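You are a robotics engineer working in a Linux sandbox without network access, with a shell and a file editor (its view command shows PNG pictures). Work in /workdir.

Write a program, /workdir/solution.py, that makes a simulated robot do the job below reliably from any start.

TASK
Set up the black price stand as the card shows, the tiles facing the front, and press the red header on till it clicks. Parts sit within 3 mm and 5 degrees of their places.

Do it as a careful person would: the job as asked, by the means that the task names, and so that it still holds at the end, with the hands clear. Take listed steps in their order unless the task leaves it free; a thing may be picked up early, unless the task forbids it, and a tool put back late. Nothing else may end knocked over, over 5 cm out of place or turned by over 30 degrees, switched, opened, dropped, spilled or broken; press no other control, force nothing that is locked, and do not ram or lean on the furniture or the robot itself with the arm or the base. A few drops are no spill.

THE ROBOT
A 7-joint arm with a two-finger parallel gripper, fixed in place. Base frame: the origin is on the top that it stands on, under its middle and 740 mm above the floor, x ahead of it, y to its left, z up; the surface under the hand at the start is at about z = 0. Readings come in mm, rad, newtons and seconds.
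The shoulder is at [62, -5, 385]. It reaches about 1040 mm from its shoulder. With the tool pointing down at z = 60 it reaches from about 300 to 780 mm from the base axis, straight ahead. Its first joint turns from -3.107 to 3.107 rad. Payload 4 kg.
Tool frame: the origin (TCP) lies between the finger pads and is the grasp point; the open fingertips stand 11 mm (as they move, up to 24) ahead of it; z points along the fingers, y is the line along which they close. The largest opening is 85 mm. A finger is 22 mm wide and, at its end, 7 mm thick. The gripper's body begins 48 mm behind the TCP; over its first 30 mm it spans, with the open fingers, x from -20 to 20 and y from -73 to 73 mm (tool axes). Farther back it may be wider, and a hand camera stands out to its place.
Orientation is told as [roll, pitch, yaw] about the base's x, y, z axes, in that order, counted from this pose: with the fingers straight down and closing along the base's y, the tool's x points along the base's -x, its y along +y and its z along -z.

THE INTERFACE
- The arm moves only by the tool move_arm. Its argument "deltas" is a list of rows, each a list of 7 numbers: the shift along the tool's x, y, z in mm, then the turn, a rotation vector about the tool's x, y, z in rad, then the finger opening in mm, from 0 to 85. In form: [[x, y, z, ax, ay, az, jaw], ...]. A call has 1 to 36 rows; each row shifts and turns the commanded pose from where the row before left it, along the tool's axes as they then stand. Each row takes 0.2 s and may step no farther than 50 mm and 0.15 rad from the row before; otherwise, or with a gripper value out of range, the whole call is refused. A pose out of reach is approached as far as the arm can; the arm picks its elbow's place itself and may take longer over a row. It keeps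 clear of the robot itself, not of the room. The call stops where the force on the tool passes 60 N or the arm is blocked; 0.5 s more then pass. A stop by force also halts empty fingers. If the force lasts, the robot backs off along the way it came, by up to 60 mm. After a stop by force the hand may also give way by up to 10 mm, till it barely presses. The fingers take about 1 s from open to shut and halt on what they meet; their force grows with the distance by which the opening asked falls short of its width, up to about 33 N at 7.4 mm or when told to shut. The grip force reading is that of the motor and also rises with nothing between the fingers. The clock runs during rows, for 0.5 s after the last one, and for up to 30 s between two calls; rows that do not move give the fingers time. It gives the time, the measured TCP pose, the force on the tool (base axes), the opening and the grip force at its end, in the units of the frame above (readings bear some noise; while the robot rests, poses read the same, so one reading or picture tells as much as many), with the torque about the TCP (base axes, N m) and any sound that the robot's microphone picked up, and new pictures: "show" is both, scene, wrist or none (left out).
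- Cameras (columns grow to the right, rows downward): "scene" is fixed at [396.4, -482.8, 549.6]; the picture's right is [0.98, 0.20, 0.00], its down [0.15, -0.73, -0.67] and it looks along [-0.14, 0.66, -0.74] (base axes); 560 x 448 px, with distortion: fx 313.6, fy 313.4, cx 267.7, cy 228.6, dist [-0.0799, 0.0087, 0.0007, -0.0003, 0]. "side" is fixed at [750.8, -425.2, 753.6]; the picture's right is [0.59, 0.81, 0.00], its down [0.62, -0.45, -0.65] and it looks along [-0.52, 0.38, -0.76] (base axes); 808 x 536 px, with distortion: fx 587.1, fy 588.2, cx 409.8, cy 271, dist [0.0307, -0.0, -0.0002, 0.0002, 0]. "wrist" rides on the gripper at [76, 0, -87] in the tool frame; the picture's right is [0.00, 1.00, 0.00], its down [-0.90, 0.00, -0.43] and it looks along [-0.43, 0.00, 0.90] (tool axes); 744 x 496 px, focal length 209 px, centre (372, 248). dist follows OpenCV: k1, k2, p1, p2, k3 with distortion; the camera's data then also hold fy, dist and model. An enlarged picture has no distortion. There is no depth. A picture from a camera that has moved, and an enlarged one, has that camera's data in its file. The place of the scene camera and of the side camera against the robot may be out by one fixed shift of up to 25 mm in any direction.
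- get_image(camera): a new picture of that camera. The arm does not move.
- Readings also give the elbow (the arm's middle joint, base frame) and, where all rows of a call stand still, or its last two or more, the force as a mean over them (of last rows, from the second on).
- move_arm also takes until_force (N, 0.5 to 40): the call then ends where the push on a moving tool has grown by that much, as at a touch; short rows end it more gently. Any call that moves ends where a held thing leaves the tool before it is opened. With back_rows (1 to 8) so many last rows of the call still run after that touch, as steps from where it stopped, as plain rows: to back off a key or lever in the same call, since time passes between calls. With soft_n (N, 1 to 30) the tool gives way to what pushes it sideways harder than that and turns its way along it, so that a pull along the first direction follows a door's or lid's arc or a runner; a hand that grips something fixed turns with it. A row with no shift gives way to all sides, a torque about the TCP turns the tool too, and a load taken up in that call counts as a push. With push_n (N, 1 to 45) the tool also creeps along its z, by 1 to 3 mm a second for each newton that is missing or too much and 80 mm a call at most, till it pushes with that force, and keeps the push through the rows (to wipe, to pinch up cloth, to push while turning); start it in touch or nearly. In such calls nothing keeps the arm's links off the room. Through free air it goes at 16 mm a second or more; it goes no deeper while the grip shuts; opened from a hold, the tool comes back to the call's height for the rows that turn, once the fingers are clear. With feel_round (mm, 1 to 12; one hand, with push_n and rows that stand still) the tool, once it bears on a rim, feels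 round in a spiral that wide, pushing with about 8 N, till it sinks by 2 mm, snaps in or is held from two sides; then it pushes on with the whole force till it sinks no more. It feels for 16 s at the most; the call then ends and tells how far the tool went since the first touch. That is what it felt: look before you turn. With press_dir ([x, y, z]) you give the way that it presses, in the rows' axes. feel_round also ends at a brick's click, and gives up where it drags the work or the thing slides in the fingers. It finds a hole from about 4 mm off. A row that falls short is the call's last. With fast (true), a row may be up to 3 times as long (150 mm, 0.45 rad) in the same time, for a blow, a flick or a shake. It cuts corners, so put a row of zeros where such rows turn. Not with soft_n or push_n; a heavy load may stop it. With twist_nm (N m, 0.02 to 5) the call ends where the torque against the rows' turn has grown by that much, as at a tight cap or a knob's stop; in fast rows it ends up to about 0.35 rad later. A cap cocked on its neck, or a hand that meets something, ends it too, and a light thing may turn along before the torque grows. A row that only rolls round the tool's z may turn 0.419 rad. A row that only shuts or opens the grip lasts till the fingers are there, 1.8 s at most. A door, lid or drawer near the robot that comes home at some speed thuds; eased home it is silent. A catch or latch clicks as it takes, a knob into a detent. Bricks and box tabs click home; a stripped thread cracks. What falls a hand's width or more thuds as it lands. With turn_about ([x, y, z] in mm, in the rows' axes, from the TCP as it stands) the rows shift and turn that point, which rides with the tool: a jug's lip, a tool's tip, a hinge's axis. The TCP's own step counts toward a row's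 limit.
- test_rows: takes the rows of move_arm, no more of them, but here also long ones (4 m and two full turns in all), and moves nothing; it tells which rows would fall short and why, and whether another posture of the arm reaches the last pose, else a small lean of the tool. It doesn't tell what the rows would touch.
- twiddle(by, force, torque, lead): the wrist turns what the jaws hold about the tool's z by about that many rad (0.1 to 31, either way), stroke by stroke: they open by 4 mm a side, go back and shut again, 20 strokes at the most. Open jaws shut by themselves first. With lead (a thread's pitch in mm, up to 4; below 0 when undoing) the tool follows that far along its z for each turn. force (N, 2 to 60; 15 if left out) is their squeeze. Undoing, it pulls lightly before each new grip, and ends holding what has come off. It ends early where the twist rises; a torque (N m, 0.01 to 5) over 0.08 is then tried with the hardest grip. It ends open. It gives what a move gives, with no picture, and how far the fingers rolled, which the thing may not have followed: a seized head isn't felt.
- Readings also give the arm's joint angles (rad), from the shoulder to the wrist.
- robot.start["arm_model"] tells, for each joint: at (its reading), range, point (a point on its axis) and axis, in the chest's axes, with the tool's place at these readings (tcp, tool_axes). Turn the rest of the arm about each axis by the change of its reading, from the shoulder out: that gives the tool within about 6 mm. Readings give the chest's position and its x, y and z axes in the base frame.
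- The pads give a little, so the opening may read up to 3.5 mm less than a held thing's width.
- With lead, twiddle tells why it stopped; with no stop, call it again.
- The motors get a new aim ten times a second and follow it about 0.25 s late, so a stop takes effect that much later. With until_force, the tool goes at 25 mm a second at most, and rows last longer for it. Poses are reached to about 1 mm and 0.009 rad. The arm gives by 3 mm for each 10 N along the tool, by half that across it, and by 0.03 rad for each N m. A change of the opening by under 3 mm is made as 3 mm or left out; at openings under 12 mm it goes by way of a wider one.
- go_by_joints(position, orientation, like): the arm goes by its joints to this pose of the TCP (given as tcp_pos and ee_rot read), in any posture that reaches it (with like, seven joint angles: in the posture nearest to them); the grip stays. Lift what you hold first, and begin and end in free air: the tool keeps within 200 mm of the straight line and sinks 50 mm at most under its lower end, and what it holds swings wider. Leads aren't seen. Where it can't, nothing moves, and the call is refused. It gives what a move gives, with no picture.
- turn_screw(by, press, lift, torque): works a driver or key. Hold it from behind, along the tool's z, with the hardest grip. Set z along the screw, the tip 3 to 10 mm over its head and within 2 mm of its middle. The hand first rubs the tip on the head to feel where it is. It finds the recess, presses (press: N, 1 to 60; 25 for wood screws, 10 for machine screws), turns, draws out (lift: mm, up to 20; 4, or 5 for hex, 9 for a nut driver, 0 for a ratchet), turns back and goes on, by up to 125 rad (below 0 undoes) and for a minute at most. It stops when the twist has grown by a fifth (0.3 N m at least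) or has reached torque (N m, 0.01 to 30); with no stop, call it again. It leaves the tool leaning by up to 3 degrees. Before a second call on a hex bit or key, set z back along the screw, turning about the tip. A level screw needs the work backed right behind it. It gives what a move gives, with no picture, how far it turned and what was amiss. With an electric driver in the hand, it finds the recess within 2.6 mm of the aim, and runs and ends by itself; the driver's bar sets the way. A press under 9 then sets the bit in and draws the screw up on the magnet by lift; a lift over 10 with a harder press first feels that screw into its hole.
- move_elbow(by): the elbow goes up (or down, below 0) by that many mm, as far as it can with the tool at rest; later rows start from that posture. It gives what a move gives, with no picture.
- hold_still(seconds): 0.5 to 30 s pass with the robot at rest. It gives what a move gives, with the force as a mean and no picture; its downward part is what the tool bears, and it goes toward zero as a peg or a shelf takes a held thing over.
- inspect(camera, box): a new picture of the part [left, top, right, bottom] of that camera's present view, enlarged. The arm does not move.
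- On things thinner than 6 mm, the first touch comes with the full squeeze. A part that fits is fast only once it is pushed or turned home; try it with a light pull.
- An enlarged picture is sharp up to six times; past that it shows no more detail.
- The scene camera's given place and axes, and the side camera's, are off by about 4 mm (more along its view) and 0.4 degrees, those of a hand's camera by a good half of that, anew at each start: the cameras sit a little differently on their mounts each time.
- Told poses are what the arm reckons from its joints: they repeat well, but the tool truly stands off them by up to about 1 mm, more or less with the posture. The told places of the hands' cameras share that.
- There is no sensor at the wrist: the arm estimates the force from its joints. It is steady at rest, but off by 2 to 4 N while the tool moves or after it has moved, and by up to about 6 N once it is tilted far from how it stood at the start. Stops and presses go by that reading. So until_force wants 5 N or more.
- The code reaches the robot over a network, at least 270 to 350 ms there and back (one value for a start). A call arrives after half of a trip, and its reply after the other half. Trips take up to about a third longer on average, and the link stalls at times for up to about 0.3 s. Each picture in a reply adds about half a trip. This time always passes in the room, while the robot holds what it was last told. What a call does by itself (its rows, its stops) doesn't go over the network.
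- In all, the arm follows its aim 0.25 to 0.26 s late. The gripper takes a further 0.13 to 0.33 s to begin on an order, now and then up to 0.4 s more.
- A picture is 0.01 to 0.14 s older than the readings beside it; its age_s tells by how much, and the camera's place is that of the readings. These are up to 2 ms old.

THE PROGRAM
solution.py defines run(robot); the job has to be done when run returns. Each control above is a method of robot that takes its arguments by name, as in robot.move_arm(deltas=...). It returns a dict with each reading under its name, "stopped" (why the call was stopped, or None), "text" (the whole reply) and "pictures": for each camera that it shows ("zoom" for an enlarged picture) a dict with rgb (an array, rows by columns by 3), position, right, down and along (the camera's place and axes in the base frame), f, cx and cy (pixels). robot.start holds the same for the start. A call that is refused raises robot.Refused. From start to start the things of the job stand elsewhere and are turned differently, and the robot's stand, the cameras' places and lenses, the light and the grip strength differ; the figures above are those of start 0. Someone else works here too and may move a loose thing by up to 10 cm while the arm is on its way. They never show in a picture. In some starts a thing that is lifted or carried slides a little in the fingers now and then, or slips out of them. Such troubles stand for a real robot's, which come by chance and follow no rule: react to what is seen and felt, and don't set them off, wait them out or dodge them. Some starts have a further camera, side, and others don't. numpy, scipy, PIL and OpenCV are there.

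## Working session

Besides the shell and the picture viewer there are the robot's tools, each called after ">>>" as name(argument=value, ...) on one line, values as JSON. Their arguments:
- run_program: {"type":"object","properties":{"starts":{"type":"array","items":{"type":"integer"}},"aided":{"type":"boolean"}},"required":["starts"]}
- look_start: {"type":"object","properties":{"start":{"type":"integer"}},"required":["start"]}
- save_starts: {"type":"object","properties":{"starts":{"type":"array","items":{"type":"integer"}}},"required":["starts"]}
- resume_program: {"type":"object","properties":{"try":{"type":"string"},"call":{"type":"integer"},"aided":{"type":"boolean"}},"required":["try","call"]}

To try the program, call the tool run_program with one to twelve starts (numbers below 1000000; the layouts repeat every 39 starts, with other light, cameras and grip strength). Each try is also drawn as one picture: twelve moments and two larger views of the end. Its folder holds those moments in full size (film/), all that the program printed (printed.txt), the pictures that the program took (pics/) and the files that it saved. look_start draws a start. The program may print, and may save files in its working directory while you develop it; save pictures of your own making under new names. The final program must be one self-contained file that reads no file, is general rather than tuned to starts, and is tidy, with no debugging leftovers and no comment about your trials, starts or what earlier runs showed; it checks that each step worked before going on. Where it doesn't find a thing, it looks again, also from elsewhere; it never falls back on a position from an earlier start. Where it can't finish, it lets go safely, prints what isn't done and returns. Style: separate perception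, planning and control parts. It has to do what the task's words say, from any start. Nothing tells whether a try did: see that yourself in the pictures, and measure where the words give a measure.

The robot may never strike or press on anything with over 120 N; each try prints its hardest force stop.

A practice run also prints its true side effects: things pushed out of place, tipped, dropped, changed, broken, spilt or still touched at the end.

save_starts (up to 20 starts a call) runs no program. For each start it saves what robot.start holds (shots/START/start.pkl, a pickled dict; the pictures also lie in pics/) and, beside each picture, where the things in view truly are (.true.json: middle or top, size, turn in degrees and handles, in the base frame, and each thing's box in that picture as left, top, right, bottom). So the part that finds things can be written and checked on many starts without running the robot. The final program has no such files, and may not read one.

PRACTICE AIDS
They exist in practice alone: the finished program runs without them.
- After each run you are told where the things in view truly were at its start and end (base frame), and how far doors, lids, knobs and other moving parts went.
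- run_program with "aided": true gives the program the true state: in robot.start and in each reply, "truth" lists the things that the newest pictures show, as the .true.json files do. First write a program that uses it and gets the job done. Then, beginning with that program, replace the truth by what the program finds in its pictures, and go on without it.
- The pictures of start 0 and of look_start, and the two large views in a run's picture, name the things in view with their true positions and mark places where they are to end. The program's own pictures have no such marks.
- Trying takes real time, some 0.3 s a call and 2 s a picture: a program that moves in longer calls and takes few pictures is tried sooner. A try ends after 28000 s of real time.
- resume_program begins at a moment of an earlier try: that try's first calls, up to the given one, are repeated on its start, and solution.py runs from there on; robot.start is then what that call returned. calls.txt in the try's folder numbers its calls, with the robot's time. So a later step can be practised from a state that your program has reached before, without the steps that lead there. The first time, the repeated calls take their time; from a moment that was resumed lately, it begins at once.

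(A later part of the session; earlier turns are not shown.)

>>> run_program(starts=[205,206,207,208,209,210,211,212,213,214,215,216])

```text
start 205: the program ran to its end; ended at 327 s after 137 calls; force stops 0; side effects: none; picture: runs/040_start205/film.png
truly, at the start (base frame, mm): price stand middle [463.0, 111.0, 42.0], turned 40.0 degrees; currency tile middle [319.0, -67.0, 39.0], turned 76.0 degrees; number two tile middle [380.0, -156.0, 39.0], turned 76.0 degrees; number six tile middle [638.0, 208.0, 39.0], turned 35.0 degrees; number two tile middle [650.0, 315.0, 39.0], turned 35.0 degrees; sale header middle [431.0, 210.0, 18.0], turned 47.0 degrees; number nine tile middle [591.0, 273.0, 39.0], turned 35.0 degrees; price change card middle [267.0, 276.0, 133.0], turned 47.0 degrees; number four tile middle [697.0, 250.0, 39.0], turned 35.0 degrees; tile holder middle [644.0, 261.0, 9.0], turned 35.0 degrees
truly, at the end (base frame, mm): price stand middle [463.0, 111.0, 42.0], turned 40.0 degrees; currency tile middle [409.0, 67.0, 43.0], turned 40.0 degrees; number two tile middle [445.0, 97.0, 43.0], turned 40.0 degrees; number six tile middle [480.0, 126.0, 43.0], turned 40.0 degrees; number two tile middle [515.0, 155.0, 43.0], turned 40.0 degrees; sale header middle [463.0, 111.0, 92.0], turned 40.0 degrees; number nine tile middle [397.0, -86.0, 39.0], turned 76.0 degrees; number nine tile middle [591.0, 273.0, 39.0], turned 35.0 degrees; tile holder middle [349.0, -111.0, 9.0], turned 76.0 degrees; tile holder middle [644.0, 261.0, 9.0], turned 35.0 degrees; number four tile middle [697.0, 250.0, 39.0], turned 35.0 degrees; number three tile middle [302.0, -137.0, 39.0], turned 76.0 degrees; price change card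 middle [267.0, 276.0, 133.0], turned 47.0 degrees
The price stand is set up as the card shows, and the header has clicked on.

start 206: the program ran to its end; ended at 391 s after 157 calls; force stops 0; side effects: none; picture: runs/040_start206/film.png
truly, at the start (base frame, mm): price stand middle [268.0, -155.0, 42.0], turned -173.0 degrees; currency tile middle [579.0, -185.0, 39.0], turned -141.0 degrees; number two tile middle [585.0, -77.0, 39.0], turned -141.0 degrees; number six tile middle [65.0, -175.0, 39.0], turned -172.0 degrees; number two tile middle [5.0, -264.0, 39.0], turned -172.0 degrees; sale header middle [272.0, -245.0, 18.0], turned -176.0 degrees; price change card middle [210.0, -433.0, 133.0], turned 172.0 degrees; number nine tile middle [76.0, -254.0, 39.0], turned -172.0 degrees; number nine tile middle [529.0, -122.0, 39.0], turned -141.0 degrees; tile holder middle [35.0, -220.0, 9.0], turned -172.0 degrees; number four tile middle [-6.0, -185.0, 39.0], turned -172.0 degrees
truly, at the end (base frame, mm): price stand middle [268.0, -154.0, 42.0], turned -173.0 degrees; currency tile middle [336.0, -146.0, 43.0], turned -173.0 degrees; number two tile middle [199.0, -162.0, 43.0], turned -173.0 degrees; number six tile middle [245.0, -157.0, 43.0], turned -173.0 degrees; number two tile middle [290.0, -152.0, 43.0], turned -173.0 degrees; sale header middle [268.0, -154.0, 92.0], turned -173.0 degrees; number nine tile middle [529.0, -122.0, 39.0], turned -141.0 degrees; tile holder middle [582.0, -131.0, 9.0], turned -141.0 degrees; number nine tile middle [76.0, -254.0, 39.0], turned -172.0 degrees; number three tile middle [635.0, -140.0, 39.0], turned -141.0 degrees; number four tile middle [-6.0, -185.0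, 39.0], turned -172.0 degrees; tile holder middle [35.0, -220.0, 9.0], turned -172.0 degrees
Trying again, as the header is not where it was.
The price stand is set up as the card shows, and the header has clicked on.

start 207: the program ran to its end; ended at 457 s after 156 calls; force stops 0; side effects: none; picture: runs/040_start207/film.png
truly, at the start (base frame, mm): price stand middle [403.0, -255.0, 42.0], turned -2.0 degrees; currency tile middle [619.0, -434.0, 39.0], turned -175.0 degrees; number two tile middle [683.0, -348.0, 39.0], turned -175.0 degrees; number six tile middle [107.0, -215.0, 39.0], turned 158.0 degrees; number two tile middle [10.0, -263.0, 39.0], turned 158.0 degrees; sale header middle [334.0, -372.0, 11.0], turned 7.0 degrees; price change card middle [330.0, -552.0, 133.0], turned 177.0 degrees; number nine tile middle [77.0, -289.0, 39.0], turned 158.0 degrees; tile holder middle [58.0, -239.0, 9.0], turned 158.0 degrees; number four tile middle [40.0, -189.0, 39.0], turned 158.0 degrees
truly, at the end (base frame, mm): price stand middle [403.0, -255.0, 42.0], turned -2.0 degrees; currency tile middle [334.0, -253.0, 43.0], turned -1.0 degrees; number two tile middle [380.0, -254.0, 43.0], turned -1.0 degrees; number six tile middle [426.0, -255.0, 43.0], turned -2.0 degrees; number two tile middle [472.0, -257.0, 43.0], turned -2.0 degrees; sale header middle [403.0, -255.0, 92.0], turned -2.0 degrees; price change card middle [330.0, -552.0, 133.0], turned 177.0 degrees; number nine tile middle [611.0, -355.0, 39.0], turned -175.0 degrees; tile holder middle [651.0, -391.0, 9.0], turned -175.0 degrees; number three tile middle [691.0, -428.0, 39.0], turned -175.0 degrees; number nine tile middle [77.0, -289.0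, 39.0], turned 158.0 degrees; tile holder middle [58.0, -239.0, 9.0], turned 158.0 degrees; number four tile middle [40.0, -189.0, 39.0], turned 158.0 degrees
The price stand is set up as the card shows, and the header has clicked on.

start 208: the program ran to its end; ended at 421 s after 165 calls; force stops 0; side effects: none; picture: runs/040_start208/film.png
truly, at the start (base frame, mm): price stand middle [489.0, 187.0, 42.0], turned -147.0 degrees; currency tile middle [721.0, 333.0, 39.0], turned -99.0 degrees; number two tile middle [654.0, 417.0, 39.0], turned -99.0 degrees; number six tile middle [350.0, 16.0, 39.0], turned -149.0 degrees; number two tile middle [329.0, -90.0, 39.0], turned -149.0 degrees; sale header middle [560.0, 102.0, 11.0], turned 42.0 degrees; number nine tile middle [642.0, 346.0, 39.0], turned -99.0 degrees; number nine tile middle [391.0, -53.0, 39.0], turned -149.0 degrees; number four tile middle [288.0, -21.0, 39.0], turned -149.0 degrees; tile holder middle [688.0, 375.0, 9.0], turned -99.0 degrees; tile holder middle [339.0, -37.0, 9.0], turned -149.0 degrees; number three tile middle [733.0, 404.0, 39.0], turned -99.0 degrees; price change card middle [758.0, 52.0, 133.0], turned -140.0 degrees
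truly, at the end (base frame, mm): price stand middle [489.0, 187.0, 42.0], turned -147.0 degrees; currency tile middle [547.0, 224.0, 43.0], turned -146.0 degrees; number two tile middle [508.0, 199.0, 43.0], turned -147.0 degrees; number six tile middle [470.0, 174.0, 43.0], turned -147.0 degrees; number two tile middle [431.0, 149.0, 43.0], turned -147.0 degrees; sale header middle [489.0, 187.0, 92.0], turned -147.0 degrees; number nine tile middle [642.0, 346.0, 39.0], turned -99.0 degrees; tile holder middle [688.0, 375.0, 9.0], turned -99.0 degrees; number nine tile middle [391.0, -53.0, 39.0], turned -149.0 degrees; number four tile middle [288.0, -21.0, 39.0], turned -149.0 degrees; tile holder middle [339.0, -37.0, 9.0], turned -149.0 degrees; number three tile middle [733.0, 404.0, 39.0], turned -99.0 degrees; price change card middle [758.0, 52.0, 133.0], turned -140.0 degrees
The price stand is set up as the card shows, and the header has clicked on.

start 209: the program ran to its end; ended at 443 s after 179 calls; force stops 0; side effects: none; picture: runs/040_start209/film.png
truly, at the start (base frame, mm): price stand middle [511.0, 220.0, 42.0], turned -158.0 degrees; currency tile middle [731.0, 275.0, 39.0], turned -160.0 degrees; number two tile middle [771.0, 376.0, 39.0], turned -160.0 degrees; number six tile middle [405.0, 40.0, 39.0], turned -125.0 degrees; number two tile middle [430.0, -65.0, 39.0], turned -125.0 degrees; sale header middle [629.0, 130.0, 18.0], turned -133.0 degrees; number nine tile middle [703.0, 350.0, 39.0], turned -160.0 degrees; tile holder middle [751.0, 325.0, 9.0], turned -160.0 degrees
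truly, at the end (base frame, mm): price stand middle [511.0, 220.0, 42.0], turned -158.0 degrees; currency tile middle [575.0, 246.0, 43.0], turned -158.0 degrees; number two tile middle [532.0, 229.0, 43.0], turned -158.0 degrees; number six tile middle [490.0, 211.0, 43.0], turned -158.0 degrees; number two tile middle [447.0, 194.0, 43.0], turned -158.0 degrees; sale header middle [511.0, 220.0, 92.0], turned -158.0 degrees; number nine tile middle [703.0, 351.0, 39.0], turned -160.0 degrees; tile holder middle [751.0, 326.0, 9.0], turned -160.0 degrees; number nine tile middle [470.0, -4.0, 39.0], turned -124.0 degrees; number three tile middle [799.0, 301.0, 39.0], turned -160.0 degrees; tile holder middle [416.0, -11.0, 9.0], turned -124.0 degrees; number four tile middle [363.0, -19.0, 39.0], turned -124.0 degrees; price change card middle [685.0, -38.0, 133.0], turned -134.0 degrees
Trying again, as the tile slipped out of the fingers.
Trying again, as the tile slipped out of the fingers.
The price stand is set up as the card shows, and the header has clicked on.

start 210: the program ran to its end; ended at 653 s after 200 calls; force stops 0; side effects: none; picture: runs/040_start210/film.png
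truly, at the start (base frame, mm): price stand middle [381.0, 316.0, 42.0], turned -3.0 degrees; currency tile middle [596.0, 329.0, 39.0], turned 179.0 degrees; number two tile middle [670.0, 407.0, 39.0], turned 179.0 degrees; number six tile middle [163.0, 325.0, 39.0], turned 147.0 degrees; number two tile middle [59.0, 297.0, 39.0], turned 147.0 degrees; sale header middle [345.0, 189.0, 18.0], turned -152.0 degrees; number four tile middle [103.0, 364.0, 39.0], turned 147.0 degrees; tile holder middle [111.0, 311.0, 9.0], turned 147.0 degrees; number nine tile middle [120.0, 257.0, 39.0], turned 147.0 degrees
truly, at the end (base frame, mm): price stand middle [381.0, 317.0, 42.0], turned -3.0 degrees; currency tile middle [312.0, 321.0, 43.0], turned -4.0 degrees; number two tile middle [358.0, 318.0, 43.0], turned -3.0 degrees; number six tile middle [404.0, 316.0, 43.0], turned -3.0 degrees; number two tile middle [450.0, 313.0, 43.0], turned -3.0 degrees; sale header middle [269.0, 156.0, 18.0], turned -152.0 degrees; price change card middle [465.0, -2.0, 133.0], turned -179.0 degrees
Trying again, as the header is not where it was.
Trying again, as no way to take hold of the header.
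Trying again, as no way to take hold of the header.
Trying again, as no way to take hold of the header.
Trying again, as no way to take hold of the header.
Trying again, as no way to take hold of the header.
Trying again, as no way to take hold of the header.
Trying again, as no way to take hold of the header.
Trying again, as no way to take hold of the header.
Trying again, as no way to take hold of the header.
Trying again, as no way to take hold of the header.
Trying again, as no way to take hold of the header.
Stopped, as no way to take hold of the header: 0 of the tiles still to be set, the header not pressed on.

start 211: the program ran to its end; ended at 448 s after 159 calls; force stops 0; side effects: none; picture: runs/040_start211/film.png
truly, at the start (base frame, mm): price stand middle [370.0, -191.0, 42.0], turned -8.0 degrees; currency tile middle [607.0, -178.0, 39.0], turned -161.0 degrees; number two tile middle [650.0, -79.0, 39.0], turned -161.0 degrees; number six tile middle [154.0, -183.0, 39.0], turned -180.0 degrees; number two tile middle [83.0, -263.0, 39.0], turned -180.0 degrees; sale header middle [334.0, -284.0, 11.0], turned 1.0 degrees; price change card middle [332.0, -443.0, 133.0], turned -176.0 degrees; number nine tile middle [155.0, -263.0, 39.0], turned -180.0 degrees; tile holder middle [119.0, -223.0, 9.0], turned -180.0 degrees; number four tile middle [82.0, -183.0, 39.0], turned -180.0 degrees
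truly, at the end (base frame, mm): price stand middle [370.0, -191.0, 42.0], turned -8.0 degrees; currency tile middle [301.0, -181.0, 43.0], turned -8.0 degrees; number two tile middle [347.0, -188.0, 43.0], turned -8.0 degrees; number six tile middle [392.0, -194.0, 43.0], turned -8.0 degrees; number two tile middle [438.0, -200.0, 43.0], turned -8.0 degrees; sale header middle [370.0, -191.0, 92.0], turned -8.0 degrees; price change card middle [332.0, -443.0, 133.0], turned -176.0 degrees; number nine tile middle [155.0, -263.0, 39.0], turned -180.0 degrees; tile holder middle [119.0, -223.0, 9.0], turned -180.0 degrees; number nine tile middle [582.0, -102.0, 39.0], turned -161.0 degrees; number four tile middle [82.0, -183.0, 39.0], turned -180.0 degrees; tile holder middle [628.0, -129.0, 9.0], turned -161.0 degrees; number three tile middle [675.0, -155.0, 39.0], turned -161.0 degrees
The price stand is set up as the card shows, and the header has clicked on.

start 212: the program ran to its end; ended at 635 s after 189 calls; force stops 0; side effects: none; picture: runs/040_start212/film.png
truly, at the start (base frame, mm): price stand middle [385.0, -207.0, 42.0], turned 162.0 degrees; currency tile middle [631.0, -160.0, 39.0], turned 171.0 degrees; number two tile middle [715.0, -93.0, 39.0], turned 171.0 degrees; number six tile middle [174.0, -175.0, 39.0], turned -169.0 degrees; number two tile middle [119.0, -267.0, 39.0], turned -169.0 degrees; sale header middle [366.0, -320.0, 18.0], turned -180.0 degrees; number nine tile middle [644.0, -82.0, 39.0], turned 171.0 degrees; tile holder middle [673.0, -127.0, 9.0], turned 171.0 degrees; number three tile middle [702.0, -172.0, 39.0], turned 171.0 degrees
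truly, at the end (base frame, mm): price stand middle [385.0, -207.0, 42.0], turned 162.0 degrees; currency tile middle [450.0, -228.0, 43.0], turned 162.0 degrees; number two tile middle [406.0, -214.0, 43.0], turned 162.0 degrees; number six tile middle [363.0, -200.0, 43.0], turned 162.0 degrees; number two tile middle [319.0, -186.0, 43.0], turned 162.0 degrees; sale header middle [365.0, -320.0, 18.0], turned -180.0 degrees; number three tile middle [702.0, -172.0, 39.0], turned 171.0 degrees; price change card middle [351.0, -481.0, 133.0], turned 173.0 degrees; tile holder middle [673.0, -127.0, 9.0], turned 171.0 degrees; number nine tile middle [644.0, -82.0, 39.0], turned 171.0 degrees
Trying again, as the header slipped out of the fingers.
Trying again, as the header slipped out of the fingers.
Trying again, as no way to take hold of the header.
Trying again, as no way to take hold of the header.
Trying again, as no way to take hold of the header.
Trying again, as no way to take hold of the header.
Trying again, as no way to take hold of the header.
Trying again, as no way to take hold of the header.
Trying again, as no way to take hold of the header.
Trying again, as no way to take hold of the header.
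Trying again, as no way to take hold of the header.
Trying again, as no way to take hold of the header.
Stopped, as no way to take hold of the header: 0 of the tiles still to be set, the header not pressed on.

start 213: the program ran to its end; ended at 362 s after 138 calls; force stops 0; side effects: none; picture: runs/040_start213/film.png
truly, at the start (base frame, mm): price stand middle [353.0, 252.0, 42.0], turned 3.0 degrees; currency tile middle [98.0, 330.0, 39.0], turned -22.0 degrees; number two tile middle [2.0, 282.0, 39.0], turned -22.0 degrees; number six tile middle [588.0, 272.0, 39.0], turned -35.0 degrees; number two tile middle [693.0, 296.0, 39.0], turned -35.0 degrees; sale header middle [337.0, 351.0, 18.0], turned 0.0 degrees; number four tile middle [647.0, 231.0, 39.0], turned -35.0 degrees; tile holder middle [641.0, 284.0, 9.0], turned -35.0 degrees; number nine tile middle [634.0, 338.0, 39.0], turned -35.0 degrees
truly, at the end (base frame, mm): price stand middle [353.0, 252.0, 42.0], turned 3.0 degrees; currency tile middle [285.0, 249.0, 43.0], turned 3.0 degrees; number two tile middle [330.0, 251.0, 43.0], turned 3.0 degrees; number six tile middle [376.0, 253.0, 43.0], turned 3.0 degrees; number two tile middle [422.0, 255.0, 43.0], turned 3.0 degrees; sale header middle [353.0, 252.0, 92.0], turned 3.0 degrees; price change card middle [411.0, 540.0, 133.0], turned 7.0 degrees; number nine tile middle [68.0, 255.0, 39.0], turned -22.0 degrees; number nine tile middle [634.0, 338.0, 39.0], turned -35.0 degrees; number four tile middle [647.0, 231.0, 39.0], turned -35.0 degrees; tile holder middle [641.0, 284.0, 9.0], turned -35.0 degrees; tile holder middle [50.0, 306.0, 9.0], turned -22.0 degrees; number three tile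 middle [31.0, 357.0, 39.0], turned -22.0 degrees
The price stand is set up as the card shows, and the header has clicked on.

start 214: the program ran to its end; ended at 559 s after 197 calls; force stops 0; side effects: none; picture: runs/040_start214/film.png
truly, at the start (base frame, mm): price stand middle [343.0, -174.0, 42.0], turned 179.0 degrees; currency tile middle [596.0, -192.0, 39.0], turned 167.0 degrees; number two tile middle [684.0, -130.0, 39.0], turned 167.0 degrees; number six tile middle [143.0, -162.0, 39.0], turned -162.0 degrees; number two tile middle [99.0, -260.0, 39.0], turned -162.0 degrees; sale header middle [406.0, -247.0, 11.0], turned 0.0 degrees; number nine tile middle [614.0, -114.0, 39.0], turned 167.0 degrees; tile holder middle [640.0, -161.0, 9.0], turned 167.0 degrees
truly, at the end (base frame, mm): price stand middle [343.0, -174.0, 42.0], turned 179.0 degrees; currency tile middle [412.0, -175.0, 43.0], turned 179.0 degrees; number two tile middle [366.0, -174.0, 43.0], turned 179.0 degrees; number six tile middle [320.0, -173.0, 43.0], turned 179.0 degrees; number two tile middle [275.0, -172.0, 43.0], turned 179.0 degrees; sale header middle [343.0, -174.0, 92.0], turned -1.0 degrees; number nine tile middle [168.0, -238.0, 39.0], turned -162.0 degrees; tile holder middle [121.0, -211.0, 9.0], turned -162.0 degrees; number four tile middle [75.0, -184.0, 39.0], turned -162.0 degrees; price change card middle [236.0, -455.0, 133.0], turned -180.0 degrees; number nine tile middle [614.0, -114.0, 39.0], turned 167.0 degrees; tile holder middle [640.0, -161.0, 9.0], turned 167.0 degrees
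Trying again, as the hand fell short: stopped in row 7: the force on the tool changed by as much as was asked; the commanded pose now lies on the row's line, as far along as the tool got.
Trying again, as the hand fell short: stopped in row 7: the force on the tool changed by as much as was asked; the commanded pose now lies on the row's line, as far along as the tool got.
Trying again, as the header slipped out of the fingers.
The price stand is set up as the card shows, and the header has clicked on.

start 215: the program ran to its end; ended at 326 s after 137 calls; force stops 0; side effects: none; picture: runs/040_start215/film.png
truly, at the start (base frame, mm): price stand middle [249.0, 457.0, 42.0], turned -87.0 degrees; currency tile middle [208.0, 658.0, 39.0], turned -117.0 degrees; number two tile middle [169.0, 758.0, 39.0], turned -117.0 degrees; number six tile middle [250.0, 174.0, 39.0], turned -82.0 degrees; number two tile middle [339.0, 114.0, 39.0], turned -82.0 degrees; sale header middle [350.0, 487.0, 18.0], turned -86.0 degrees; price change card middle [529.0, 538.0, 133.0], turned -96.0 degrees; number nine tile middle [329.0, 185.0, 39.0], turned -82.0 degrees; tile holder middle [294.0, 144.0, 9.0], turned -82.0 degrees; number four tile middle [259.0, 103.0, 39.0], turned -82.0 degrees; number three tile middle [241.0, 722.0, 39.0], turned -117.0 degrees; number nine tile middle [137.0, 694.0, 39.0], turned -117.0 degrees; tile holder middle [189.0, 708.0, 9.0], turned -117.0 degrees
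truly, at the end (base frame, mm): price stand middle [249.0, 457.0, 42.0], turned -87.0 degrees; currency tile middle [245.0, 526.0, 43.0], turned -87.0 degrees; number two tile middle [248.0, 480.0, 43.0], turned -87.0 degrees; number six tile middle [250.0, 434.0, 43.0], turned -87.0 degrees; number two tile middle [252.0, 389.0, 43.0], turned -87.0 degrees; sale header middle [249.0, 457.0, 92.0], turned -87.0 degrees; number nine tile middle [329.0, 185.0, 39.0], turned -82.0 degrees; tile holder middle [294.0, 144.0, 9.0], turned -82.0 degrees; number nine tile middle [137.0, 694.0, 39.0], turned -117.0 degrees; number four tile middle [259.0, 103.0, 39.0], turned -82.0 degrees; number three tile middle [241.0, 722.0, 39.0], turned -117.0 degrees; price change card middle [529.0, 538.0, 133.0], turned -96.0 degrees; tile holder middle [189.0, 708.0, 9.0], turned -117.0 degrees
The price stand is set up as the card shows, and the header has clicked on.

start 216: the program ran to its end; ended at 428 s after 163 calls; force stops 0; side effects: none; picture: runs/040_start216/film.png
truly, at the start (base frame, mm): price stand middle [335.0, -161.0, 42.0], turned 175.0 degrees; currency tile middle [612.0, -292.0, 39.0], turned 171.0 degrees; number two tile middle [696.0, -224.0, 39.0], turned 171.0 degrees; number six tile middle [104.0, -230.0, 39.0], turned 151.0 degrees; number two tile middle [2.0, -265.0, 39.0], turned 151.0 degrees; sale header middle [431.0, -287.0, 11.0], turned -14.0 degrees; number nine tile middle [625.0, -213.0, 39.0], turned 171.0 degrees; tile holder middle [654.0, -258.0, 9.0], turned 171.0 degrees; number three tile middle [684.0, -303.0, 39.0], turned 171.0 degrees
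truly, at the end (base frame, mm): price stand middle [335.0, -161.0, 42.0], turned 175.0 degrees; currency tile middle [404.0, -167.0, 43.0], turned 175.0 degrees; number two tile middle [358.0, -163.0, 43.0], turned 175.0 degrees; number six tile middle [312.0, -158.0, 43.0], turned 175.0 degrees; number two tile middle [267.0, -154.0, 43.0], turned 175.0 degrees; sale header middle [335.0, -161.0, 92.0], turned -5.0 degrees; number nine tile middle [625.0, -213.0, 39.0], turned 171.0 degrees; number four tile middle [41.0, -195.0, 39.0], turned 151.0 degrees; tile holder middle [53.0, -247.0, 9.0], turned 151.0 degrees
The price stand is set up as the card shows, and the header has clicked on.
```

```bash
cd /workdir && for s in 210 212; do echo == $s; sed -n '125,200p' runs/040_start$s/calls.txt | awk '{printf "%s:%s ", $1, substr($4,1,4)}'; echo; ls runs/040_start$s/pics | grep png | tail -28 | tr '\n' ' '; echo; done; cat runs/040_start212/pics/$(ls runs/040_start212/pics | grep json | tail -1); sed -n '/^def likely_poses/,/^def [a-k]/p' src/2_perception.py | head -70
```

```text
== 210
125:insp 126:go_b 127:insp 128:go_b 129:insp 130:go_b 131:insp 132:go_b 133:insp 134:go_b 135:insp 136:insp 137:insp 138:insp 139:insp 140:insp 141:go_b 142:insp 143:insp 144:insp 145:insp 146:insp 147:insp 148:go_b 149:insp 150:insp 151:insp 152:insp 153:insp 154:insp 155:go_b 156:insp 157:go_b 158:go_b 159:insp 160:go_b 161:go_b 162:go_b 163:insp 164:go_b 165:go_b 166:go_b 167:insp 168:go_b 169:go_b 170:go_b 171:insp 172:go_b 173:go_b 174:insp 175:go_b 176:go_b 177:go_b 178:insp 179:go_b 180:go_b 181:go_b 182:insp 183:go_b 184:go_b 185:go_b 186:insp 187:go_b 188:go_b 189:insp 190:get_ 191:get_ 192:get_ 193:get_ 194:get_ 195:get_ 196:get_ 197:get_ 198:get_ 199:get_ 200:get_ 
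179_zoom.png 181_zoom.png 182_zoom.png 183_zoom.png 184_zoom.png 185_zoom.png 186_zoom.png 189_zoom.png 192_zoom.png 196_zoom.png 201_zoom.png 205_zoom.png 208_zoom.png 213_zoom.png 217_zoom.png 221_zoom.png 225_zoom.png 226_wrist.png 227_wrist.png 229_wrist.png 230_wrist.png 232_wrist.png 233_wrist.png 235_wrist.png 236_wrist.png 237_wrist.png 239_wrist.png 240_wrist.png 
== 212
125:go_b 126:insp 127:go_b 128:insp 129:go_b 130:insp 131:move 132:go_b 133:insp 134:move 135:insp 136:move 137:move 138:move 139:move 140:move 141:move 142:get_ 143:go_b 144:insp 145:go_b 146:insp 147:go_b 148:insp 149:go_b 150:insp 151:go_b 152:go_b 153:insp 154:go_b 155:go_b 156:insp 157:go_b 158:go_b 159:insp 160:go_b 161:insp 162:go_b 163:insp 164:get_ 165:get_ 166:move 167:move 168:get_ 169:move 170:move 171:get_ 172:move 173:move 174:get_ 175:move 176:move 177:get_ 178:move 179:move 180:get_ 181:move 182:move 183:get_ 184:move 185:move 186:get_ 187:move 188:move 189:get_ 
149_wrist.png 151_zoom.png 154_zoom.png 156_zoom.png 158_zoom.png 161_zoom.png 164_zoom.png 166_zoom.png 174_wrist.png 176_zoom.png 178_zoom.png 181_zoom.png 183_zoom.png 186_zoom.png 190_zoom.png 193_zoom.png 195_zoom.png 198_zoom.png 199_wrist.png 200_wrist.png 204_wrist.png 208_wrist.png 211_wrist.png 215_wrist.png 218_wrist.png 222_wrist.png 225_wrist.png 229_wrist.png 
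{"position": [618.1, -428.1, 401.9], "right": [-0.9813, -0.1921, 0.0033], "down": [-0.1721, 0.8864, 0.4297], "along": [-0.0855, 0.4211, -0.903], "f": 209.3, "cx": 372.0, "cy": 248.0, "age_s": 0.039}def likely_poses(shape, views, area, known, count=15):
    """The poses within `area` at which the views show most of a box-shaped thing's edges."""
    all_lines, half = [Lines(view) for view in views], shape.solids.halves[0]
    poses = box_poses(half, edges_in_space(all_lines, area, known, 2 * half.max()))
    above_table = poses[:, 2, 3] - np.abs(poses[:, 2, :3]) @ half > -5
    poses = poses[above_table & ~known.grown(3).contain(poses[:, :3, 3])]
    pieces, faces = shape.pieces[::2], shape.faces[::2]
    points = pieces[:, 2] @ poses[:, :3, :3].swapaxes(1, 2) + poses[:, None, :3, 3]
    directions = unit(pieces[:, 4] - pieces[:, 0]) @ poses[:, :3, :3].swapaxes(1, 2)
    scores = np.zeros(len(poses))
    for lines in all_lines:
        eyes = ((lines.view.eye - poses[:, None, :3, 3]) @ poses[:, :3, :3])[:, 0]
        facing = (np.einsum("pfk,nk->npf", faces, eyes) > np.abs(faces) @ half).any(2)
        scores += (lines.support(points, directions, 2.0) * facing).sum(1) / np.maximum(facing.sum(1), 1)
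    best = []
    while len(best) < count and scores.max(initial=0) > 0:
        best.append(poses[scores.argmax()])
        parallel = np.abs((poses[:, :3, :3] * best[-1][:3, :3]).sum(1)).min(1) > 0.96
        scores[parallel & (np.linalg.norm((poses - best[-1])[:, :3, 3], axis=1) < 6)] = 0
    return best


# ---- Fine measurement: a shape's edges are drawn onto the edges in the pictures ------

ON_TABLE = np.array([20, 20, 0.05, 2e-4, 2e-4, 0.2])
AS_SEEN = np.array([2.5, 2.5, 0.5, 0.002, 0.002, 0.05])
IN_SEAT = np.array([2, 2, 0.05, 0.001, 0.001, 0.02])
AS_IT_SEEMS = np.array([20, 20, 6, 0.004, 0.004, 0.06])
TUMBLED = np.array([20, 20, 3, 0.05, 0.05, 0.2])
SLID_DOWN = np.array([0.3, 0.5, 4, 0.004, 0.004, 0.004])
SLID_ANY_WAY = np.array([4, 0.5, 6, 0.004, 0.1, 0.004])
MOUNT_SLACK = np.array([2.5, 2.5, 4.5, 0.004, 0.004, 0.004])
TRIES = np.vstack([np.zeros(6), np.random.default_rng(0).uniform(-1, 1, (4000, 6))])


class Fit:
    """One shape being measured in some views. `slack` is how far its pose may differ from the
    guess, as three shifts and three turns about the axes of the pose `axes`."""

    def __init__(self, shape, pose, slack, blockers, views, axes=np.eye(4), hand_margin=2.0):
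        self.shape, self.guess, self.slack, self.views = shape, pose, slack, list(views)
        self.blockers, self.axes, self.hand_margin = blockers, axes[:3, :3], hand_margin
        self.twist, self.match, self.seen = np.zeros(6), 0.0, 0

    @property
    def pose(self):
        pose = frame(turn=self.axes @ self.twist[3:]) @ self.guess
        pose[:3, 3] = self.guess[:3, 3] + self.axes @ self.twist[:3]
        return pose

    def visible_pieces(self, view):
        """The pieces of edge that a view shows, each drawn in by its bevel."""
        pose = self.pose
        pieces = carry(pose, self.shape.pieces)
        normals = self.shape.faces @ pose[:3, :3].T
        facing = (normals @ unit(view.eye - pieces[:, 2])[..., None])[..., 0]
        blockers = self.blockers + self.shape.solids.at(pose).grown(-0.4)
        keep = (facing.max(1) > 0.05) & view.shows(pieces[:, ::2], blockers, self.hand_margin).all(1)
        keep &= np.linalg.norm(view.pixels(pieces[:, 4]) - view.pixels(pieces[:, 0]), axis=1) > 1.5
        cut_off = np.where(facing.min(1, keepdims=True) > 0.05, 0.5, np.abs(facing) > np.abs(facing[:, ::-1]))
        return (pieces - self.shape.bevels[:, None, None] * cut_off[:, None] @ normals)[keep]

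    def expected(self, ridges, slopes, span, reach):
        """Where on its profile each piece's edge lies if the shape is moved to meet most ridges."""
        radius = np.linalg.norm(self.shape.pieces[:, 2], axis=1).mean()
        tries = TRIES * np.minimum(1.5 * self.slack, 0.8 * reach / np.repeat([1, radius], 3))
        spots = 18 + np.round(slopes @ tries.T * (20 / span)[:, None]).astype(int)
        bumps = np.pad(cv2.GaussianBlur(ridges, (9, 1), 1.8), ((0, 0), (0, 1)))
        votes = np.take_along_axis(bumps, np.clip(spots, -1, 37), axis=1).sum(0)
        return spots[:, np.argmax(votes * (1 - 0.02 * (TRIES ** 2).sum(1)))]
```

```bash
cd /workdir && cat > /tmp/sheet.py <<'E'
import sys, glob
from PIL import Image, ImageDraw
run, names = sys.argv[1], sys.argv[2:]
W,H=330,220; cols=4; rows=(len(names)+cols-1)//cols
S=Image.new('RGB',(W*cols,H*rows))
for i,n in enumerate(names):
    im=Image.open(glob.glob(f'runs/{run}/pics/{n}_*.png')[0]).convert('RGB'); im.thumbnail((W,H))
    ImageDraw.Draw(im).text((3,3),n,fill=(255,255,0)); S.paste(im,(W*(i%cols),H*(i//cols)))
S.save(f'/tmp/sheet_{run[-3:]}.png')
E
ls runs/040_start210/pics | grep png | tail -52 | head -25 | tr '\n' ' '; python /tmp/sheet.py 040_start212 174 176 178 181 183 186 190 193 195 198 199 229; python /tmp/sheet.py 040_start210 $(ls runs/040_start210/pics | grep png | tail -44 | head -7 | cut -c1-3) 189 192 196 201 205 208 213 217 225
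```

```text
135_zoom.png 137_zoom.png 141_zoom.png 144_wrist.png 146_zoom.png 148_zoom.png 151_zoom.png 153_zoom.png 155_zoom.png 158_zoom.png 160_zoom.png 162_zoom.png 164_zoom.png 167_zoom.png 168_zoom.png 169_zoom.png 170_zoom.png 171_zoom.png 172_zoom.png 174_zoom.png 175_zoom.png 176_zoom.png 177_zoom.png 178_zoom.png 179_zoom.png 
```

View /tmp/sheet_212.png

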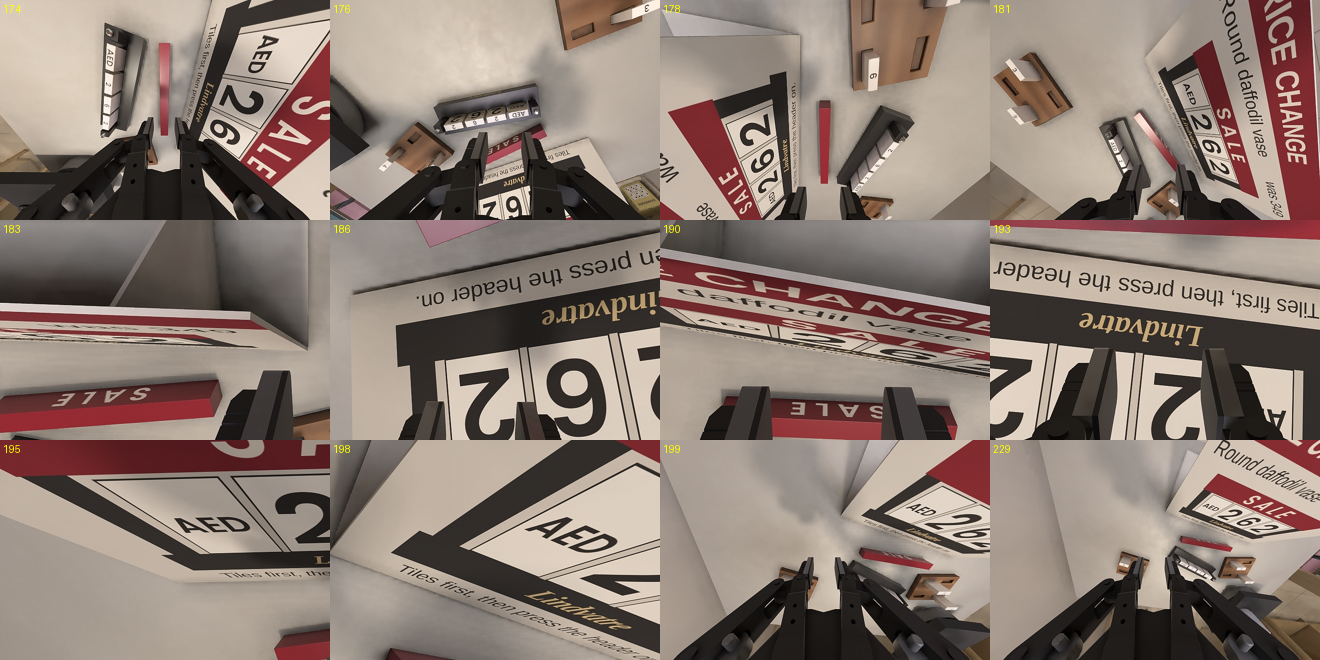

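View /tmp/sheet_210.png

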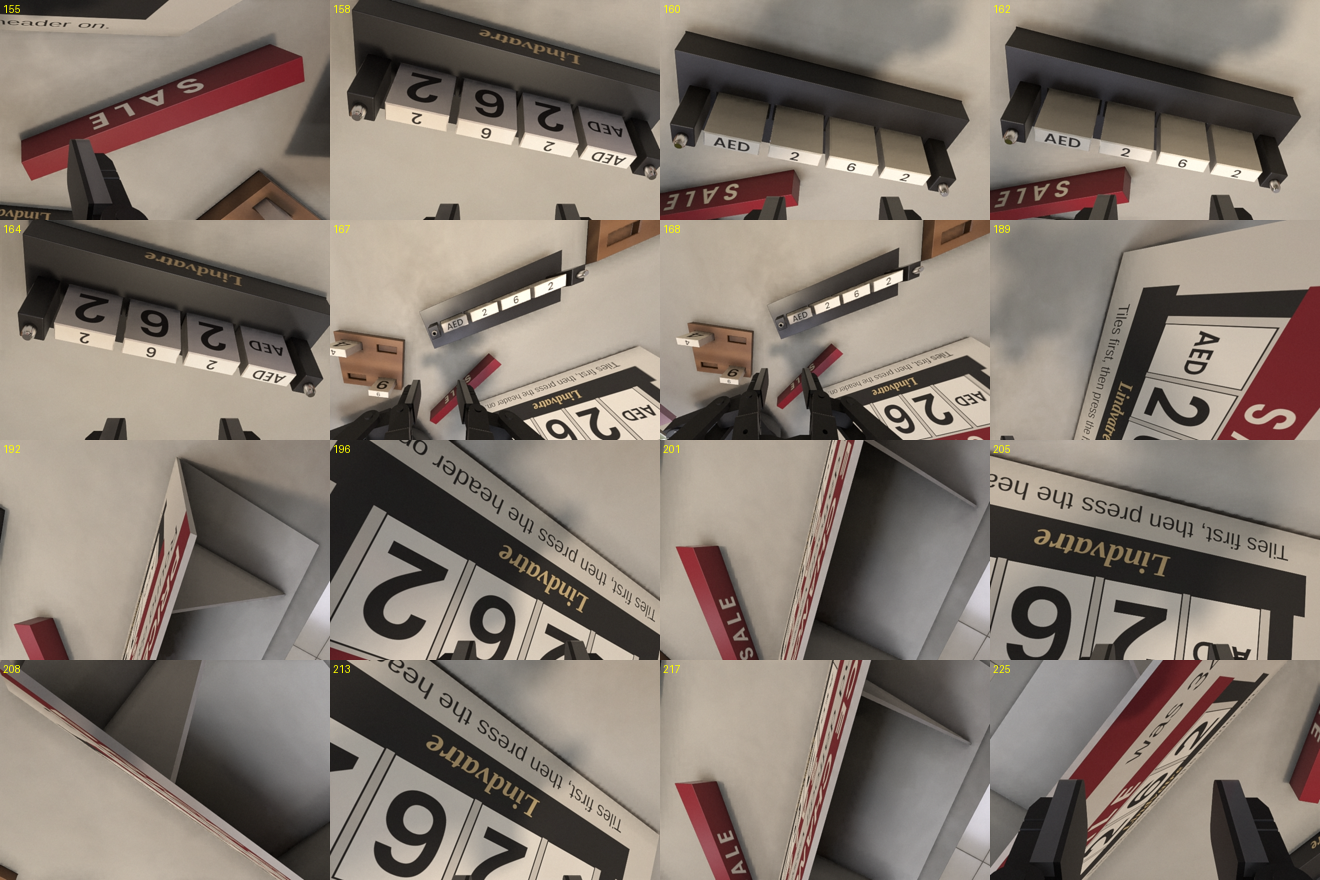

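```bash
cd /workdir && sed -n '/^def top_probes/,/^# ---- Coarse search: edges\|^class Lines/p' src/2_perception.py | sed -n '8,200p' | head -110; sed -n '/^def header_slide/,/^class /p' src/2_perception.py | head -40; grep -n "def \|^class " src/2_perception.py | sed -n '20,75p' | awk -F'[:(]' '{printf "%s:%s ", $1,$2}' | tr -s ' '
```

```text
            + patch(SIDE_Y, 0.3 * share + 0.075, 0.9 * xs, (-half_y, half_y), plane)
            + patch(SIDE_X, 0.375 - 0.3 * share, (-half_x, half_x), 0.7 * ys, plane))


STAND_PROBES = (top_probes(120, 37.5, STAND_TOP, DARK, 25)
                + patch(DARK, 0.15, (-POST_X, -69, -23, 23, 69, POST_X), [0], frame(STAND_TOP * Z))
                + patch(SIDE_Y, 0.15, (-69, -23, 23, 69), (-8, 8), frame(STAND_TOP * Z)))
HOLDER_PROBES = (top_probes(70, 62.5, HOLDER_TOP, WOOD, 20, rows=[0])
                 + patch(WOOD, 0.15, (-64, 0, 64), (-55, 55), frame(HOLDER_TOP * Z))
                 + patch(PLAIN, 0.2, (-50, -22, 22, 50), (-40, 40), frame(69 * Z))
                 + patch(SIDE_Y, 0.3, (-48, -24, 24, 48), (-47, -33, 33, 47), frame(69 * Z)))
CARD_PROBES = (patch(RED, 0.2, np.linspace(-190, 190, 9), [268], CARD_FACE)
               + patch(PLAIN, 0.1, np.linspace(-190, 190, 7), [215], CARD_FACE)
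               + patch(RED, 0.25, (-145, -120, -95, 95, 120, 145), [183], CARD_FACE)
               + patch(PLAIN, 0.15, (-190, 190), (55, 183), CARD_FACE)
               + patch(DARK, 0.25, (-155, -120, -85, 85, 120, 155), [55], CARD_FACE)
               + patch(PLAIN, 0.05, np.linspace(-190, 190, 7), [8], CARD_FACE))

# The ways in which each shape can rest on the table, and how it then looks from above.
RESTS = {
    CARD: [(np.eye(4), CARD_PROBES)],
    STAND: [(np.eye(4), STAND_PROBES)],
    HOLDER: [(np.eye(4), HOLDER_PROBES)],
    HEADER: [(frame(18 * Z), top_probes(114, 11, 36, RED, 40)),
             (frame(11 * Z, np.pi / 2 * X), top_probes(114, 18, 22, RED, 30))],
}


class Search:
    """Scores every place and yaw of a thing within a square of the table."""

    def __init__(self, views, middle, half, step, blockers):
        self.step, self.pad = step, int(np.ceil(240 / step))
        count = int(half / step) + self.pad
        self.xs, self.ys = (c + step * np.arange(-count, count + 1) for c in middle[:2])
        self.views, self.maps = views, [colour_maps(view, blockers) for view in views]
        self.layers = {}

    def layer(self, z):
        """At height z: the four colour maps, then the edge maps of twelve directions."""
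        if z not in self.layers:
            xs, ys = np.meshgrid(self.xs, self.ys)
            points = np.dstack([xs, ys, np.full(xs.shape, float(z))])
            total = np.zeros((16, *xs.shape), np.float32)
            weights = np.full(xs.shape, 0.1, np.float32)
            for view, (colours, free) in zip(self.views, self.maps):
                pixels = view.pixels(points)
                weight = sample(free, pixels) * ((pixels > 0) & (pixels < view.size)).all(-1)
                blur = 0.4 * self.step * view.f / (view.eye[2] - z + 1e-3)
                tones = sample(cv2.GaussianBlur(view.tones, (0, 0), np.clip(blur, 0.3, 5)), pixels)
                slope_x, slope_y = (cv2.Sobel(tones, -1, i, 1 - i, scale=0.25) for i in (1, 0))
                slopes = [np.linalg.norm(slope_x * np.float32(np.cos(a)) + slope_y * np.float32(np.sin(a)),
                                         axis=2) for a in np.arange(12) * np.pi / 12]
                sides = [np.maximum(s - t, 0) / (s + 0.7) for s, t in zip(slopes, np.roll(slopes, 6, 0))]
                total += weight * np.concatenate([np.moveaxis(sample(colours, pixels), 2, 0),
                                                  2 * np.array(sides) - 0.5])
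                weights += weight
            self.layers[z] = total / weights
        return self.layers[z]

    def peaks(self, probes, count, turn=np.pi):
        """The best (score, level pose) of the thing that the probes describe."""
        pad, size = self.pad, len(self.xs) - 2 * self.pad
        reach = max(np.hypot(probe[0], probe[1]) for probe in probes)
        yaws = np.linspace(0, turn, int(turn * reach / self.step / 1.2), endpoint=False)
        scores = np.zeros((len(yaws), size, size), np.float32)
        for score, yaw in zip(scores, yaws):
            cos, sin = np.cos(yaw), np.sin(yaw)
            for x, y, z, kind, weight in probes:
                if kind >= SIDE_X:
                    kind = SIDE_X + (round(yaw * 12 / np.pi) + 6 * (kind - SIDE_X)) % 12
                column = pad + round((x * cos - y * sin) / self.step)
                row = pad + round((x * sin + y * cos) / self.step)
                score += np.float32(weight) * self.layer(round(z))[kind, row:row + size, column:column + size]
        peaks = []
        for _ in range(count):
            k, row, column = np.unravel_index(scores.argmax(), scores.shape)
            peaks.append((scores[k, row, column], level(self.xs[column + pad], self.ys[row + pad], yaws[k])))
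            same = np.abs((yaws - yaws[k] + turn / 2) % turn - turn / 2) < 0.4
            near = int(0.2 * reach / self.step) + 1
            scores[same, max(row - near, 0):row + near + 1, max(column - near, 0):column + near + 1] = -9
        return peaks


# ---- Search for a box that may lie in any way: straight edges, matched between views -

class Lines:
def header_slide(pose, views, blockers):
    """How far along its length the header lies from `pose`. Its long edges can't tell that, so its
    outline is slid to where it covers the red best. Glare counts neither way."""
    probes = np.array(list(itertools.product(np.arange(-240, 240, 2), (-7, 7), (-14, 14))))
    slides = np.arange(-120, 121, 2)
    shifts, votes = slides[:, None, None] * X, -0.1 * np.abs(slides)
    for view in views:
        points, eye = carry(pose, probes), carry(inverse(pose), view.eye)
        r, g, b = sample(view.rgb, view.pixels(points)[None])[0].T
        red = ramp((r - 2 * g + b) / (r + 40), 0.08, 0.2) - 0.5 * ramp(r, 250, 232)
        covered = HEADER.solids.hide(2 * probes - eye - shifts, eye - shifts)
        votes += covered @ (red * view.shows(points, blockers)) / 2
    return slides[votes.argmax()]


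# ---- Reading print -------------------------------------------------------------------

def ink_of(flat, stroke):
    """How much darker than the paper round it each pixel is, from 0 to 1."""
    grey = cv2.GaussianBlur(flat.mean(2), (0, 0), 1.0)
    paper = cv2.morphologyEx(grey, cv2.MORPH_CLOSE, np.ones((stroke, stroke), np.uint8))
    return 1 - grey / np.maximum(paper, 1)


def glyph_in(flat, stroke):
    """The dark sign on a flattened picture, as (scaled ink, aspect); None if that is blank."""
    ink = ink_of(flat, stroke)
    _, labels, stats, _ = cv2.connectedComponentsWithStats(
        (ink > max(0.2, 0.45 * np.percentile(ink, 99.5))).astype(np.uint8))
    height, width = ink.shape
    inner = [i for i, (x, y, w, h, area) in enumerate(stats)
             if i and area > 0.004 * ink.size and min(x, y, width - x - w, height - y - h) > 0]
    rows, columns = np.nonzero(np.isin(labels, inner))
    if len(rows) < 0.015 * ink.size:
        return None
    sign = ink[rows.min():rows.max() + 1, columns.min():columns.max() + 1]
    scaled = cv2.GaussianBlur(cv2.resize(sign, (24, 24), interpolation=cv2.INTER_AREA), (0, 0), 0.9)
    return unit((scaled - scaled.mean()).ravel()), sign.shape[1] / sign.shape[0]


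122:def top_probes 157:class Search 160: def __init__ 167: def layer 189: def peaks 215:class Lines 220: def __init__ 233: def way 236: def support 246:def edges_in_space 263:def box_poses 280:def likely_poses 315:class Fit 319: def __init__ 325: def pose 330: def visible_pieces 342: def expected 351: def observe 384: def firmness 392:def levelled 401:def align 431:def measure 437:def header_slide 454:def ink_of 461:def glyph_in 477:def likeness 482:class Reader 486: def __init__ 489: def flat 493: def sign 498: def card_signs 501: def tile_signs 504: def lettering 514: def holes 520: def evidence 528: def right_way_round 538:class Scene 543: def __init__ 553: def things 558: def missing 561: def forget_signs 565: def family 569: def others 572: def blockers 575: def outline 582: def put 587: def fit 593: def lengthwise 601: def standing_candidates 616: def tumbled_candidates 628: def shift_mount 639: def settle 666: def confirm 676: def has_gone 680: def in_hand 697: def read 
```

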